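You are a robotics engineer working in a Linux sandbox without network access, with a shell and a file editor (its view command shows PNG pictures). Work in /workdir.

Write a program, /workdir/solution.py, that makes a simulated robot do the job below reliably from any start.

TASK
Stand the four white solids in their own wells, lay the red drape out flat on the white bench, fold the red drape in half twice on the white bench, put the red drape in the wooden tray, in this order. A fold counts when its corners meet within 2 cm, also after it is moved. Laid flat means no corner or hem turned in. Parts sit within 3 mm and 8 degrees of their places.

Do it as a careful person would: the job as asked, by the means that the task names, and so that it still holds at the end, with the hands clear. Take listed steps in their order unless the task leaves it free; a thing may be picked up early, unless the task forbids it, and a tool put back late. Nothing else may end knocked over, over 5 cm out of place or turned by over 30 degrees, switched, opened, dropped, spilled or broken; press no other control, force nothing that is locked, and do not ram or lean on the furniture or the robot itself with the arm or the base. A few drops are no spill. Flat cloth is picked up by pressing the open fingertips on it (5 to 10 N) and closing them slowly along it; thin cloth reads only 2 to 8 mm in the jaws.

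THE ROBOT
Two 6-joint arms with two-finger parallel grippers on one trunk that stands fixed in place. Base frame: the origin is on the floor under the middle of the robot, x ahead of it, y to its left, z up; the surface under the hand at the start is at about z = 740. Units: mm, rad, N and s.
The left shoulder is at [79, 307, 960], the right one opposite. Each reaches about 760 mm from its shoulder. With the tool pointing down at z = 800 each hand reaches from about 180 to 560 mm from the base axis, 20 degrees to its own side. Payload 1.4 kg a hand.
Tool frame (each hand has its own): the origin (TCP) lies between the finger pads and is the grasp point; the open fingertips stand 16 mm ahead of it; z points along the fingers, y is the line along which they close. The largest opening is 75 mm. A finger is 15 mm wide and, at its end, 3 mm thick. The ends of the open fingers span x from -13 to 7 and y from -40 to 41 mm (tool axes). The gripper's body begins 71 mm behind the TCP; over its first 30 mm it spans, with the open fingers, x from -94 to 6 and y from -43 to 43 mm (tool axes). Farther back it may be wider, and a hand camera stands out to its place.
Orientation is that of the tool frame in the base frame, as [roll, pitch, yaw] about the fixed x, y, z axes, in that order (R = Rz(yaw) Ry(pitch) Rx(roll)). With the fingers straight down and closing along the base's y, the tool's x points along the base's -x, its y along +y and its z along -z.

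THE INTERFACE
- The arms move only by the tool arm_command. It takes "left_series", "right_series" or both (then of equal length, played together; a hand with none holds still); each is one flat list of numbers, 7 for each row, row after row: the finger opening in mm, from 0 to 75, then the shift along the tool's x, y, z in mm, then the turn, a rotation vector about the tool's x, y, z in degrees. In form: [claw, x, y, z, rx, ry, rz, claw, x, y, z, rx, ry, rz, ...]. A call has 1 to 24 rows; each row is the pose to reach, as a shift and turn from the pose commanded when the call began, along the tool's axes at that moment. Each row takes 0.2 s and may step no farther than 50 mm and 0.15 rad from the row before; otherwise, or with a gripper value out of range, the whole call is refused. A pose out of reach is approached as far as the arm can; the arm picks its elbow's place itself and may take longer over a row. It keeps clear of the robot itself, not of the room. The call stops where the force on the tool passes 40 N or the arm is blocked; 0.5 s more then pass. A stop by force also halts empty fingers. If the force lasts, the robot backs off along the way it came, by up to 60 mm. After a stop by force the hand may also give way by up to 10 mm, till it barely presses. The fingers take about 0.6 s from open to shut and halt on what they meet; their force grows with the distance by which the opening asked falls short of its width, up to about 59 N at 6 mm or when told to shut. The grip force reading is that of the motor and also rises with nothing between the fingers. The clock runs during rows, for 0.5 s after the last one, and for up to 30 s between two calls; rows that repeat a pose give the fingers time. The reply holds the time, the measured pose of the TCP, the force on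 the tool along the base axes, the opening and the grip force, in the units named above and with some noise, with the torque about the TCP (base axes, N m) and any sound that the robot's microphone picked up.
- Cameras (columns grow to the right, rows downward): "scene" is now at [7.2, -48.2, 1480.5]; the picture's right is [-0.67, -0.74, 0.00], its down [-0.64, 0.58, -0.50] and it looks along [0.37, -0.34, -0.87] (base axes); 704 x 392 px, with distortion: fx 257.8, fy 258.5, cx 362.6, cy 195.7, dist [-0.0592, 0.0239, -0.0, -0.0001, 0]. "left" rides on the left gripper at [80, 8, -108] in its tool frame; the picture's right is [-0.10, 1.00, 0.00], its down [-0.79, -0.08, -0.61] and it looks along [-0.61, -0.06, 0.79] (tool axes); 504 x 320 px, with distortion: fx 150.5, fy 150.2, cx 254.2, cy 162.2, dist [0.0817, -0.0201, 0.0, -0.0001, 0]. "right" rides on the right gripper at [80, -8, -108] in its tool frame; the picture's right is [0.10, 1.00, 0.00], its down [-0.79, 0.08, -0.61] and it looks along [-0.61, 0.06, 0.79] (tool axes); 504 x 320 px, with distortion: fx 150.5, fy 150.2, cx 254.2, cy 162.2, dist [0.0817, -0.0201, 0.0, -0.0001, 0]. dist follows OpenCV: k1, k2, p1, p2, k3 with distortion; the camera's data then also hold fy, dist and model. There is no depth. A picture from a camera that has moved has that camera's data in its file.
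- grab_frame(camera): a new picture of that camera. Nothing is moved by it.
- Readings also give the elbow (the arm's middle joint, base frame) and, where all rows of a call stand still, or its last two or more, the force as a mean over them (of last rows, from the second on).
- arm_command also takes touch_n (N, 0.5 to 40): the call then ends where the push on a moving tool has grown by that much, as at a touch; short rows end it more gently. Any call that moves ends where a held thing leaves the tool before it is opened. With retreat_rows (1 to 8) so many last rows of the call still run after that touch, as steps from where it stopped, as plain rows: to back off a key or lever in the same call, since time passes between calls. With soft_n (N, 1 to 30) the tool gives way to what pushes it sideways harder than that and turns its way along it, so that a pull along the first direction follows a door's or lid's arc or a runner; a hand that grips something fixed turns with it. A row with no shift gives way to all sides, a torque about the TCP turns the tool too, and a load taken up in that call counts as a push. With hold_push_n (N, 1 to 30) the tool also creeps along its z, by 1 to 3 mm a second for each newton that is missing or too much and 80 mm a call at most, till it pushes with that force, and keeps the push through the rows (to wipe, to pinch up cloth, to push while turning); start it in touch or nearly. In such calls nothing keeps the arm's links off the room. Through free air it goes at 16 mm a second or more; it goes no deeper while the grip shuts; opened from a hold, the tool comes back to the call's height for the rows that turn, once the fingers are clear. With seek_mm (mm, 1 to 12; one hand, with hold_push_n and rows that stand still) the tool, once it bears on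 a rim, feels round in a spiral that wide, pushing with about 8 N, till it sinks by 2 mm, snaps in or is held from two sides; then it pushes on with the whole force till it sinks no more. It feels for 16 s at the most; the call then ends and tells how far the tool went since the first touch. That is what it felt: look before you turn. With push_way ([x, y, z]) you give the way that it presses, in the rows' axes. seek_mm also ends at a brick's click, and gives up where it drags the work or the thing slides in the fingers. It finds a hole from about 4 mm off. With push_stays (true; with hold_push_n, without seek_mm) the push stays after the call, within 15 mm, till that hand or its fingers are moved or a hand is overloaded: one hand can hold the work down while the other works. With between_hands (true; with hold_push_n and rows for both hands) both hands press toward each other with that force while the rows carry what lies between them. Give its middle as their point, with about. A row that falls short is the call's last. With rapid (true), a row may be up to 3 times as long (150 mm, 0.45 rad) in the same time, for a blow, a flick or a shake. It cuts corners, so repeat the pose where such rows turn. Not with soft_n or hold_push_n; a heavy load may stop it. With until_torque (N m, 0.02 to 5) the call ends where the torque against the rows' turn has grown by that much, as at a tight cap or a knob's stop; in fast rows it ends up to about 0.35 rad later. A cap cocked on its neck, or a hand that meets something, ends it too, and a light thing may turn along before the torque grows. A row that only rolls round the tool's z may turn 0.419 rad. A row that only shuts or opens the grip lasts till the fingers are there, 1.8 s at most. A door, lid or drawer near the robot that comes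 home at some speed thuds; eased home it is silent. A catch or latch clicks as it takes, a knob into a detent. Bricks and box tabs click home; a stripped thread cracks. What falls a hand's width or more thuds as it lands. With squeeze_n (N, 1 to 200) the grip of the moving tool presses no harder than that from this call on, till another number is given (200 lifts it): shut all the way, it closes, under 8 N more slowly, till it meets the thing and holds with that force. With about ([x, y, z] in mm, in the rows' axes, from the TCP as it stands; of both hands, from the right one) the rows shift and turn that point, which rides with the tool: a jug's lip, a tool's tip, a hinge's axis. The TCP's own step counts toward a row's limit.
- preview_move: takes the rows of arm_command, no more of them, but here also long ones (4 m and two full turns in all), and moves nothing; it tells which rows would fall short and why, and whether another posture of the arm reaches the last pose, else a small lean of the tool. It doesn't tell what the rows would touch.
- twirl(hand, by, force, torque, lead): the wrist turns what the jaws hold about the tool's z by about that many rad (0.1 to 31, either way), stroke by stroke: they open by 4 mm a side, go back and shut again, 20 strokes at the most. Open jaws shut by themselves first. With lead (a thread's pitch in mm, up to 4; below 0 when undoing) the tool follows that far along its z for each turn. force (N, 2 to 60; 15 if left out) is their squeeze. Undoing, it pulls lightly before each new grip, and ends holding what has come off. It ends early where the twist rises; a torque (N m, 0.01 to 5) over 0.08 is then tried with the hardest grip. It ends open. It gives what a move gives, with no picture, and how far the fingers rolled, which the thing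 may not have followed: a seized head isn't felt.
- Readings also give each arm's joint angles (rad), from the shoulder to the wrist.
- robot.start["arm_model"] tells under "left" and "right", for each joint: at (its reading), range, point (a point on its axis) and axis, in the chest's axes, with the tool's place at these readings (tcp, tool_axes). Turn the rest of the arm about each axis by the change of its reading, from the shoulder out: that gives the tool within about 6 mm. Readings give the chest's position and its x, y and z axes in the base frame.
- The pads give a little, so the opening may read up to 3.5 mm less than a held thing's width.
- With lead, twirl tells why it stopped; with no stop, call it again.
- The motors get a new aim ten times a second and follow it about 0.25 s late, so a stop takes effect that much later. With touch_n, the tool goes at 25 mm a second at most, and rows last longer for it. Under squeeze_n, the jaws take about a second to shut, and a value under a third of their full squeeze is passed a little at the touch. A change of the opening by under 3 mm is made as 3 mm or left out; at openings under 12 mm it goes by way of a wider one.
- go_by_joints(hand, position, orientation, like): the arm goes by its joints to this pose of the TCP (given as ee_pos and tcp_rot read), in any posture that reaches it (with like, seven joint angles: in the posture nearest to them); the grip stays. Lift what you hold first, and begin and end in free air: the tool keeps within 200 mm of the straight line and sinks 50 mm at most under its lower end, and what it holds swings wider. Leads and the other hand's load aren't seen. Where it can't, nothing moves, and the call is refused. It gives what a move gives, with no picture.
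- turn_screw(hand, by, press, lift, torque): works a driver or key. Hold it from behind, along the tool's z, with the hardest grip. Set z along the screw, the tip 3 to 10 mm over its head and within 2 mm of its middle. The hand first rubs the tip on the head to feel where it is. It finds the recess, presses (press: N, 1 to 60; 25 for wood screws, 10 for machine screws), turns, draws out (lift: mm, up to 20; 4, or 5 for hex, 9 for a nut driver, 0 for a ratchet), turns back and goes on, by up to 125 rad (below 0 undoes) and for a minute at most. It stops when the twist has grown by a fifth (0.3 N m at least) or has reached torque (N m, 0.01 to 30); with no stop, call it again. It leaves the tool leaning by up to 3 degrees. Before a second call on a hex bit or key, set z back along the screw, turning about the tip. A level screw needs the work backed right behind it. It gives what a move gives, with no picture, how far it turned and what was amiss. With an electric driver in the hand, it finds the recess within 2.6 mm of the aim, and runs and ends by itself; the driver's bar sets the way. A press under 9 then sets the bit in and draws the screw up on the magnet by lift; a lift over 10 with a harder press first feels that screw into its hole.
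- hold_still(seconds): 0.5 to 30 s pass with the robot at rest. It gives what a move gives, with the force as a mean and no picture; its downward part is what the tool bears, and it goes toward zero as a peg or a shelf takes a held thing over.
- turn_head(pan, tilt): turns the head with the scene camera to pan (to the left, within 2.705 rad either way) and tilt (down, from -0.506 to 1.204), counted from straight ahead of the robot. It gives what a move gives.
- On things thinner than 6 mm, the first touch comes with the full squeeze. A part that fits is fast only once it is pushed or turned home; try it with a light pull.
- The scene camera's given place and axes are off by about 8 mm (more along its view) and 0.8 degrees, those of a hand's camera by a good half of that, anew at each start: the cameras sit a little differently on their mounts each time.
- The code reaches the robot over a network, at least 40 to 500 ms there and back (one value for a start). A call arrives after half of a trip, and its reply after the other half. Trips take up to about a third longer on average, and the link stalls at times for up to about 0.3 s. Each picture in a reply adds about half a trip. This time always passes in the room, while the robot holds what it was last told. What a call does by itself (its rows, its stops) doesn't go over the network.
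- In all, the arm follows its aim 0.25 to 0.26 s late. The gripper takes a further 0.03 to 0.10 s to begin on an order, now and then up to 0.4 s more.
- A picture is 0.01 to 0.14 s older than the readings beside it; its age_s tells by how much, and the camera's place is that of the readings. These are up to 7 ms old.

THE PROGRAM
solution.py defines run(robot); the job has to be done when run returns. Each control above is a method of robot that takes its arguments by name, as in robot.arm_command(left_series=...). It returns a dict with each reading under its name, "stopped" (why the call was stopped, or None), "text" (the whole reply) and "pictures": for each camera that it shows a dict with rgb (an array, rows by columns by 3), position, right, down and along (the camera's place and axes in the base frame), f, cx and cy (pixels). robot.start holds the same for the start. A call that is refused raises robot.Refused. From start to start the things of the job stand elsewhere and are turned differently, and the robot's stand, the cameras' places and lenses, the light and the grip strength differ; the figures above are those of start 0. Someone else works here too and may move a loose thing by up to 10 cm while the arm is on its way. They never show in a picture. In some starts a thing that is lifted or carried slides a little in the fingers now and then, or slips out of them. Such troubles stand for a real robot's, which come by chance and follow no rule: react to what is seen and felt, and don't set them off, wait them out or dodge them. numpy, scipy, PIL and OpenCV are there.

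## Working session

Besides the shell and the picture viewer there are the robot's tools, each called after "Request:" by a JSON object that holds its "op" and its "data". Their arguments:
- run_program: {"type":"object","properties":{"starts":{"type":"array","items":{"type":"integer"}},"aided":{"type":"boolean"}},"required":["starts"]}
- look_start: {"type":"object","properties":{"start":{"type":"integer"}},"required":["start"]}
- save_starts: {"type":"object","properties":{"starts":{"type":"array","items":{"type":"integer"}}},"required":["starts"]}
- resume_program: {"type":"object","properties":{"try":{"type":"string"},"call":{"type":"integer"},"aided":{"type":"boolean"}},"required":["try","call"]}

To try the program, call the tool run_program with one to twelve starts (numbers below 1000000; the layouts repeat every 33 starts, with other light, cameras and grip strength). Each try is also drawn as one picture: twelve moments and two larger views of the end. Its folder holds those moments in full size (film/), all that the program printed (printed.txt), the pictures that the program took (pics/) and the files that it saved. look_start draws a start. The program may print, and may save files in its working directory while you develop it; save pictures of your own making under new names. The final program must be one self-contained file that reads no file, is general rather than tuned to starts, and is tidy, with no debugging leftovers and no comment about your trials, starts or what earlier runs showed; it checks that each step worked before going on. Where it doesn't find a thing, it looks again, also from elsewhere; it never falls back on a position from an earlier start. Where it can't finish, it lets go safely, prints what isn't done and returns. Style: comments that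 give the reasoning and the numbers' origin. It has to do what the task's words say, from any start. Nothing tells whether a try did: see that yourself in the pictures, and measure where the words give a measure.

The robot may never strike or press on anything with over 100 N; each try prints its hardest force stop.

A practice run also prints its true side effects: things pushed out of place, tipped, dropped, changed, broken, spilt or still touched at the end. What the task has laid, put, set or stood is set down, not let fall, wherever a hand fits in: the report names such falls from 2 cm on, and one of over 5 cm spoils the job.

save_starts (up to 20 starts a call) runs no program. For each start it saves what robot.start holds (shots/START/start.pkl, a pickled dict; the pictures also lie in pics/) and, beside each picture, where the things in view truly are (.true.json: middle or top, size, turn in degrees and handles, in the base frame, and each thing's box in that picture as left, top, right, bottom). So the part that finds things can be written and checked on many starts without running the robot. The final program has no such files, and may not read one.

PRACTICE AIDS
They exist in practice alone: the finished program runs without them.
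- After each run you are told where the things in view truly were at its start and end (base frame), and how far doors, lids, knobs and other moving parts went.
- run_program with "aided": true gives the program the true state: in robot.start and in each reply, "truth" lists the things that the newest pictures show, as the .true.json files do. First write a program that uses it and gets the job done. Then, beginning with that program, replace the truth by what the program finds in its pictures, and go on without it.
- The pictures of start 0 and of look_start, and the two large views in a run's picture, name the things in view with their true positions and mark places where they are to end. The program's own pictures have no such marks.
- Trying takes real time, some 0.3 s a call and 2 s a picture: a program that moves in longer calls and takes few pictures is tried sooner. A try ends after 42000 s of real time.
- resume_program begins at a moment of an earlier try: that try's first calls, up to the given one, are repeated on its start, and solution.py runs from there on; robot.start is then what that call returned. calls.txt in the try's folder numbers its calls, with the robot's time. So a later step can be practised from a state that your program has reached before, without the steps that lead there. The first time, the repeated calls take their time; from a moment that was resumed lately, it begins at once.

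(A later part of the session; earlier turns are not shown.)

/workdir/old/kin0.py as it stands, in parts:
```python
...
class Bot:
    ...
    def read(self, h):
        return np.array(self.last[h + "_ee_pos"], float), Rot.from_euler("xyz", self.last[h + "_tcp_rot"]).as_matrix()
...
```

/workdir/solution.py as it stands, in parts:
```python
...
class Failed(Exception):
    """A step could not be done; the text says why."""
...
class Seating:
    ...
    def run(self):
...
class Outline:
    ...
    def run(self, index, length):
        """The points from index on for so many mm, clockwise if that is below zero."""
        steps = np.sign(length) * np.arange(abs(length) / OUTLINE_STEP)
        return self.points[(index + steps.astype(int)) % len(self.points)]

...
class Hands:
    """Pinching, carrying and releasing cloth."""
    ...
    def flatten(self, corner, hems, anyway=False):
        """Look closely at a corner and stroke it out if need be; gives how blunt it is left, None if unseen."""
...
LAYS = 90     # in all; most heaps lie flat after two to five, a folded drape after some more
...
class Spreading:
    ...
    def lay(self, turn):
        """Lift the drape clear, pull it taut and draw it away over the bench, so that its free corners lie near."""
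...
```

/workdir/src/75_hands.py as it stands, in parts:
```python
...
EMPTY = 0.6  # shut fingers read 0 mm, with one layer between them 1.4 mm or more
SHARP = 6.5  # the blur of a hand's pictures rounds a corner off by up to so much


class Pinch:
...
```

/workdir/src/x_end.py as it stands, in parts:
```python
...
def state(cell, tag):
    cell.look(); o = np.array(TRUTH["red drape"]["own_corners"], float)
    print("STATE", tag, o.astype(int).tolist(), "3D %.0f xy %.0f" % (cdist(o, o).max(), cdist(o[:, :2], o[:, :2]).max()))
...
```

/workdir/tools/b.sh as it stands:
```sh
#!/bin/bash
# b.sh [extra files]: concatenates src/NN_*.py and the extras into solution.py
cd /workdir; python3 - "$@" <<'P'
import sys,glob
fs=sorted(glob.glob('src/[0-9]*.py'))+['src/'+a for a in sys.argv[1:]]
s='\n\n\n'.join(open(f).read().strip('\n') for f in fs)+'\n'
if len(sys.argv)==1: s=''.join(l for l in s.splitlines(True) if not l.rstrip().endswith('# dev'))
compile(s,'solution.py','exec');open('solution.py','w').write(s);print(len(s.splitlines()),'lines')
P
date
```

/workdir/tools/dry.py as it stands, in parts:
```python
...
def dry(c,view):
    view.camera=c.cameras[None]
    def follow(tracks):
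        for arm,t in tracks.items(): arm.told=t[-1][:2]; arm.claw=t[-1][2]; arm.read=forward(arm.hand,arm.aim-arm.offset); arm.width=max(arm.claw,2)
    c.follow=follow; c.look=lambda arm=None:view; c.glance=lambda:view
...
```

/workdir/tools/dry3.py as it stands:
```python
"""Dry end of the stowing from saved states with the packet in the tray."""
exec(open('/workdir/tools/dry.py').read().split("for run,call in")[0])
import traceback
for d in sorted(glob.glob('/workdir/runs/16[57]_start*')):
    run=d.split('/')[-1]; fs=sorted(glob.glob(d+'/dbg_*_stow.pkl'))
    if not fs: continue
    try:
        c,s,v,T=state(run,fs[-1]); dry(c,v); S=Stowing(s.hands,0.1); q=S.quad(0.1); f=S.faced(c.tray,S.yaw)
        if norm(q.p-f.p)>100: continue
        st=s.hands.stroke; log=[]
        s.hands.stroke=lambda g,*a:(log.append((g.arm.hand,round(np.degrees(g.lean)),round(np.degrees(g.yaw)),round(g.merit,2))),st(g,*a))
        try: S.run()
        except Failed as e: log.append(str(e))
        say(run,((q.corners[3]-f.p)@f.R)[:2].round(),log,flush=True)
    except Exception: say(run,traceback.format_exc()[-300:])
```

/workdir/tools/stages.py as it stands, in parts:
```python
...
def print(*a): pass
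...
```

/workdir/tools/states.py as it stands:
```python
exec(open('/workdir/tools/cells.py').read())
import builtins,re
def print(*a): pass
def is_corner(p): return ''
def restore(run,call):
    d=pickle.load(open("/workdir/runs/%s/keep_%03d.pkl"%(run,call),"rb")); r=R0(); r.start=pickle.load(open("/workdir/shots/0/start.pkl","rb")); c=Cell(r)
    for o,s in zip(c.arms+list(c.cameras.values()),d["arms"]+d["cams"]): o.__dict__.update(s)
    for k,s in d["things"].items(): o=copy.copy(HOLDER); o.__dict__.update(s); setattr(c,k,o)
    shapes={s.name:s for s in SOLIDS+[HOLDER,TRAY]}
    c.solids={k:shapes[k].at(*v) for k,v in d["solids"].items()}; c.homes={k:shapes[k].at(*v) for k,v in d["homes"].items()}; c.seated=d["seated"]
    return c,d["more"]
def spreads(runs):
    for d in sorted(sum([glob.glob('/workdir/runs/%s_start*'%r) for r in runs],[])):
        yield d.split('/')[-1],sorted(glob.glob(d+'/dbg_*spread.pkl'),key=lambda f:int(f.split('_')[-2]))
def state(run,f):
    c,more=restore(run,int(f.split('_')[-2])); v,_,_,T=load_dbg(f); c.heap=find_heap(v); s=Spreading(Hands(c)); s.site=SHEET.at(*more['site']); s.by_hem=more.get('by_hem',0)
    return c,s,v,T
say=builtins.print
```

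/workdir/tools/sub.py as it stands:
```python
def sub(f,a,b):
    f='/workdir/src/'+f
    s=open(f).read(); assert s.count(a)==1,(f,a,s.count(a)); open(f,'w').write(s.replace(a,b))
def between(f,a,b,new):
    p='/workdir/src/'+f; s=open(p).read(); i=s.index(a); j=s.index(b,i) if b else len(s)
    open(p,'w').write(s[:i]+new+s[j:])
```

```bash
cd /workdir/tools && python3 - <<'P'
from sub import sub
sub('75_hands.py', "rounds a corner off by up to so much\n", "rounds a corner off by up to so much\nSTROKES = 2  # at most, on one corner\n")
P
cd /workdir; tools/b.sh; diff old/clean_181.py solution.py; python3 tools/names.py; awk 'length>120' solution.py; python3 -c "import solution; print('import ok')"; grep -n "open(\|pickle\|# dev\|truth\|imwrite" solution.py; (timeout 120 python3 tools/dry.py 2>&1 | tail -15); (timeout 100 python3 tools/dry3.py 2>&1 | tail -12); cat tools/dry.py
```

```text
3352 lines
2075a2076
> STROKES = 2  # at most, on one corner
2497c2498
<     def flatten(self, corner, hems, anyway=False):
---
>     def flatten(self, corner, hems, anyway=False, most=STROKES):
2508c2509
<         for strokes in range(3):
---
>         for strokes in range(most + 1):
2516c2517
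<             if strokes == 2 or seen[1] < (SHARP if strokes else np.clip(6 - 12 * slant, 3, 5.5) * (not anyway)):
---
>             if strokes == most or seen[1] < (SHARP if strokes else np.clip(6 - 12 * slant, 3, 5.5) * (not anyway)):
2641c2642
< PATIENCE = 8700.0  # s of real time, after which no lay is begun; the program is cut off at 42000 s
---
> PATIENCE = 30000.0  # s of real time, after which no lay is begun; the program is cut off at 42000 s
2730c2731,2733
<                     if is_spread(quad) and flaw(quad) < tolerance and self.corners_lie_out(quad, tolerance):
---
>                     # A stroke that has been stopped by force is not repeated on the same lay.
>                     strokes = 0 if mishaps else STROKES
>                     if is_spread(quad) and flaw(quad) < tolerance and self.corners_lie_out(quad, tolerance, strokes):
2744c2747
<     def corners_lie_out(self, quad, tolerance):
---
>     def corners_lie_out(self, quad, tolerance, strokes):
2747c2750
<             blunt = self.hands.flatten(corner, -quad.out[[i, i - 1]])
---
>             blunt = self.hands.flatten(corner, -quad.out[[i, i - 1]], most=strokes)
unused []
import ok
lay ok [array([737.66, 380.65, 872.2 ]), array([701.79,  -8.55, 875.06])]
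lay ok [array([682.06, -91.72, 879.86]), array([ 687.67, -459.84,  860.92])]
the corners of the fold do not meet
the corners of the fold do not meet
shift [0. 0. 0.]
8.632083177566528
165_start90 [ 100. -115.] [('right', 0, 60, np.float64(0.41))]
165_start93 [118. -99.] [('right', 0, 72, np.float64(0.43)), ('right', 0, 72, np.float64(0.43)), 'the corners of the fold do not meet']
165_start96 [ 121. -103.] [('right', 0, 48, np.float64(0.42)), ('right', 0, 48, np.float64(0.42)), 'the corners of the fold do not meet']
165_start97 [ 105. -110.] [('right', 0, 42, np.float64(0.43)), ('right', 0, 42, np.float64(0.43))]
167_start132 [ 112. -100.] [('right', 0, 74, np.float64(0.4)), ('right', 0, 74, np.float64(0.4))]
167_start136 [ 109. -106.] [('right', 0, 60, np.float64(0.41)), ('right', 0, 60, np.float64(0.41))]
167_start140 [ 110. -110.] [('right', 0, 41, np.float64(0.44))]
167_start141 [ 106. -117.] [('right', 0, 48, np.float64(0.43)), ('right', 0, 48, np.float64(0.43)), 'the corners of the fold do not meet']
167_start143 [  96. -126.] [('right', 5, 47, np.float64(0.44))]
167_start146 [ 106. -107.] [('right', 0, 53, np.float64(0.43))]
167_start159 [ 105. -104.] [('right', 0, 68, np.float64(0.43))]
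167_start163 [122. -82.] [('right', 0, 66, np.float64(0.42)), ('right', 0, 66, np.float64(0.42)), 'the corners of the fold do not meet']
exec(open('/workdir/tools/states.py').read())
# dry run with a robot that does what it is told
def trace(*a,**k): pass
keep=sides=drape=corner_truth=trace
class Fake:
    class Refused(Exception): pass
def dry(c,view):
    view.camera=c.cameras[None]
    def follow(tracks):
        for arm,t in tracks.items(): arm.told=t[-1][:2]; arm.claw=t[-1][2]; arm.read=forward(arm.hand,arm.aim-arm.offset); arm.width=max(arm.claw,2)
    c.follow=follow; c.look=lambda arm=None:view; c.glance=lambda:view
for run,call in (('151_start2',None),('151_start16',None)):
    f=dict(spreads([run[:3]]))[run][0]; c,s,v,T=state(run,f); dry(c,v); s.lay_anew(Quad(Outline(v),0)); say('lay ok',[fingertips(a.goal) for a in c.arms])
c,s,v,T=state('151_start2','/workdir/runs/151_start2/dbg_117_spread.pkl'); dry(c,v); s.run(); F=Folding(s.hands,s.site)
for step in (F.first,lambda:F.finish(0.)):
    try: step()
    except Failed as e: say(e)
j=Job.__new__(Job); j.cell=c; j.done=4; j.seating=Seating(c); c.shift=lambda t,g,least=0:(say('shift',g.p-c.homes[t.name].p),c.note_moved(t,g)); t=time.time(); j.put_back(c.tray); say(time.time()-t)
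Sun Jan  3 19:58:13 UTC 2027
```

```bash
cd /workdir; cat > tools/dry4.py <<'P'
"""A stroke that is stopped by force must not be repeated on the same lay."""
exec(open('/workdir/tools/dry.py').read().split("for run,call in")[0])
for blunt in 6.0, 12.0:
    c,s,v,T=state('151_start2','/workdir/runs/151_start2/dbg_117_spread.pkl'); dry(c,v); log=[]
    def stroke(*a): log.append('stroke'); raise Failed('stopped by force')
    def anew(q): log.append('laid anew'); s.lays=LAYS
    s.hands.stroke=stroke; s.lay_anew=anew
    Hands.flatten.__globals__['corner_seen']=lambda view,corner,hems:(corner,blunt)
    try: s.run(); log.append('flat')
    except Failed as e: log.append(str(e))
    say(blunt,log)
P
timeout 200 python3 tools/dry4.py 2>&1 | tail; tools/b.sh; python3 -c "import solution; print('import ok')"; grep -c "# dev" solution.py; cp solution.py old/clean_final.py; sed -n 1,30p solution.py
```

```text
6.0 ['stroke', 'flat']
12.0 ['stroke', 'laid anew', 'the drape would not lie flat']
3352 lines
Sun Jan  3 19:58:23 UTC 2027
import ok
0
"""Seat four solids in their wells, then spread, fold and stow a drape."""
import copy
import itertools
import re
import time

import cv2
import numpy as np
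from scipy.optimize import least_squares
from scipy.spatial.distance import cdist
from scipy.spatial.transform import Rotation

BENCH_Z = 740.0
UP = np.array([0.0, 0.0, 1.0])


class Failed(Exception):
    """A step could not be done; the text says why."""


class Stopped(Failed):
    """A move ended before its last row."""


class Moved(Failed):
    """A thing is not where it was seen, or was not gripped; nothing is spoilt yet."""


def rx(a):
    c, s = np.cos(a), np.sin(a)
```

Request:
{"op": "save_starts", "data": {"starts": [0]}}

```text
shots/0: start.pkl, pics/000_scene.true.json, pics/000_right.true.json, pics/000_left.true.json
```

```bash
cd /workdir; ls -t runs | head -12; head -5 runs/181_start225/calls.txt
```

```text
181_start233
181_start229
181_start231
181_start224
181_start228
181_start227
181_start230
181_start225
181_start232
181_start226
180_start220
179_start220
1 5.4 s arm_command
2 6.5 s arm_command
3 6.6 s grab_frame
4 15.2 s arm_command
5 18.0 s arm_command
```

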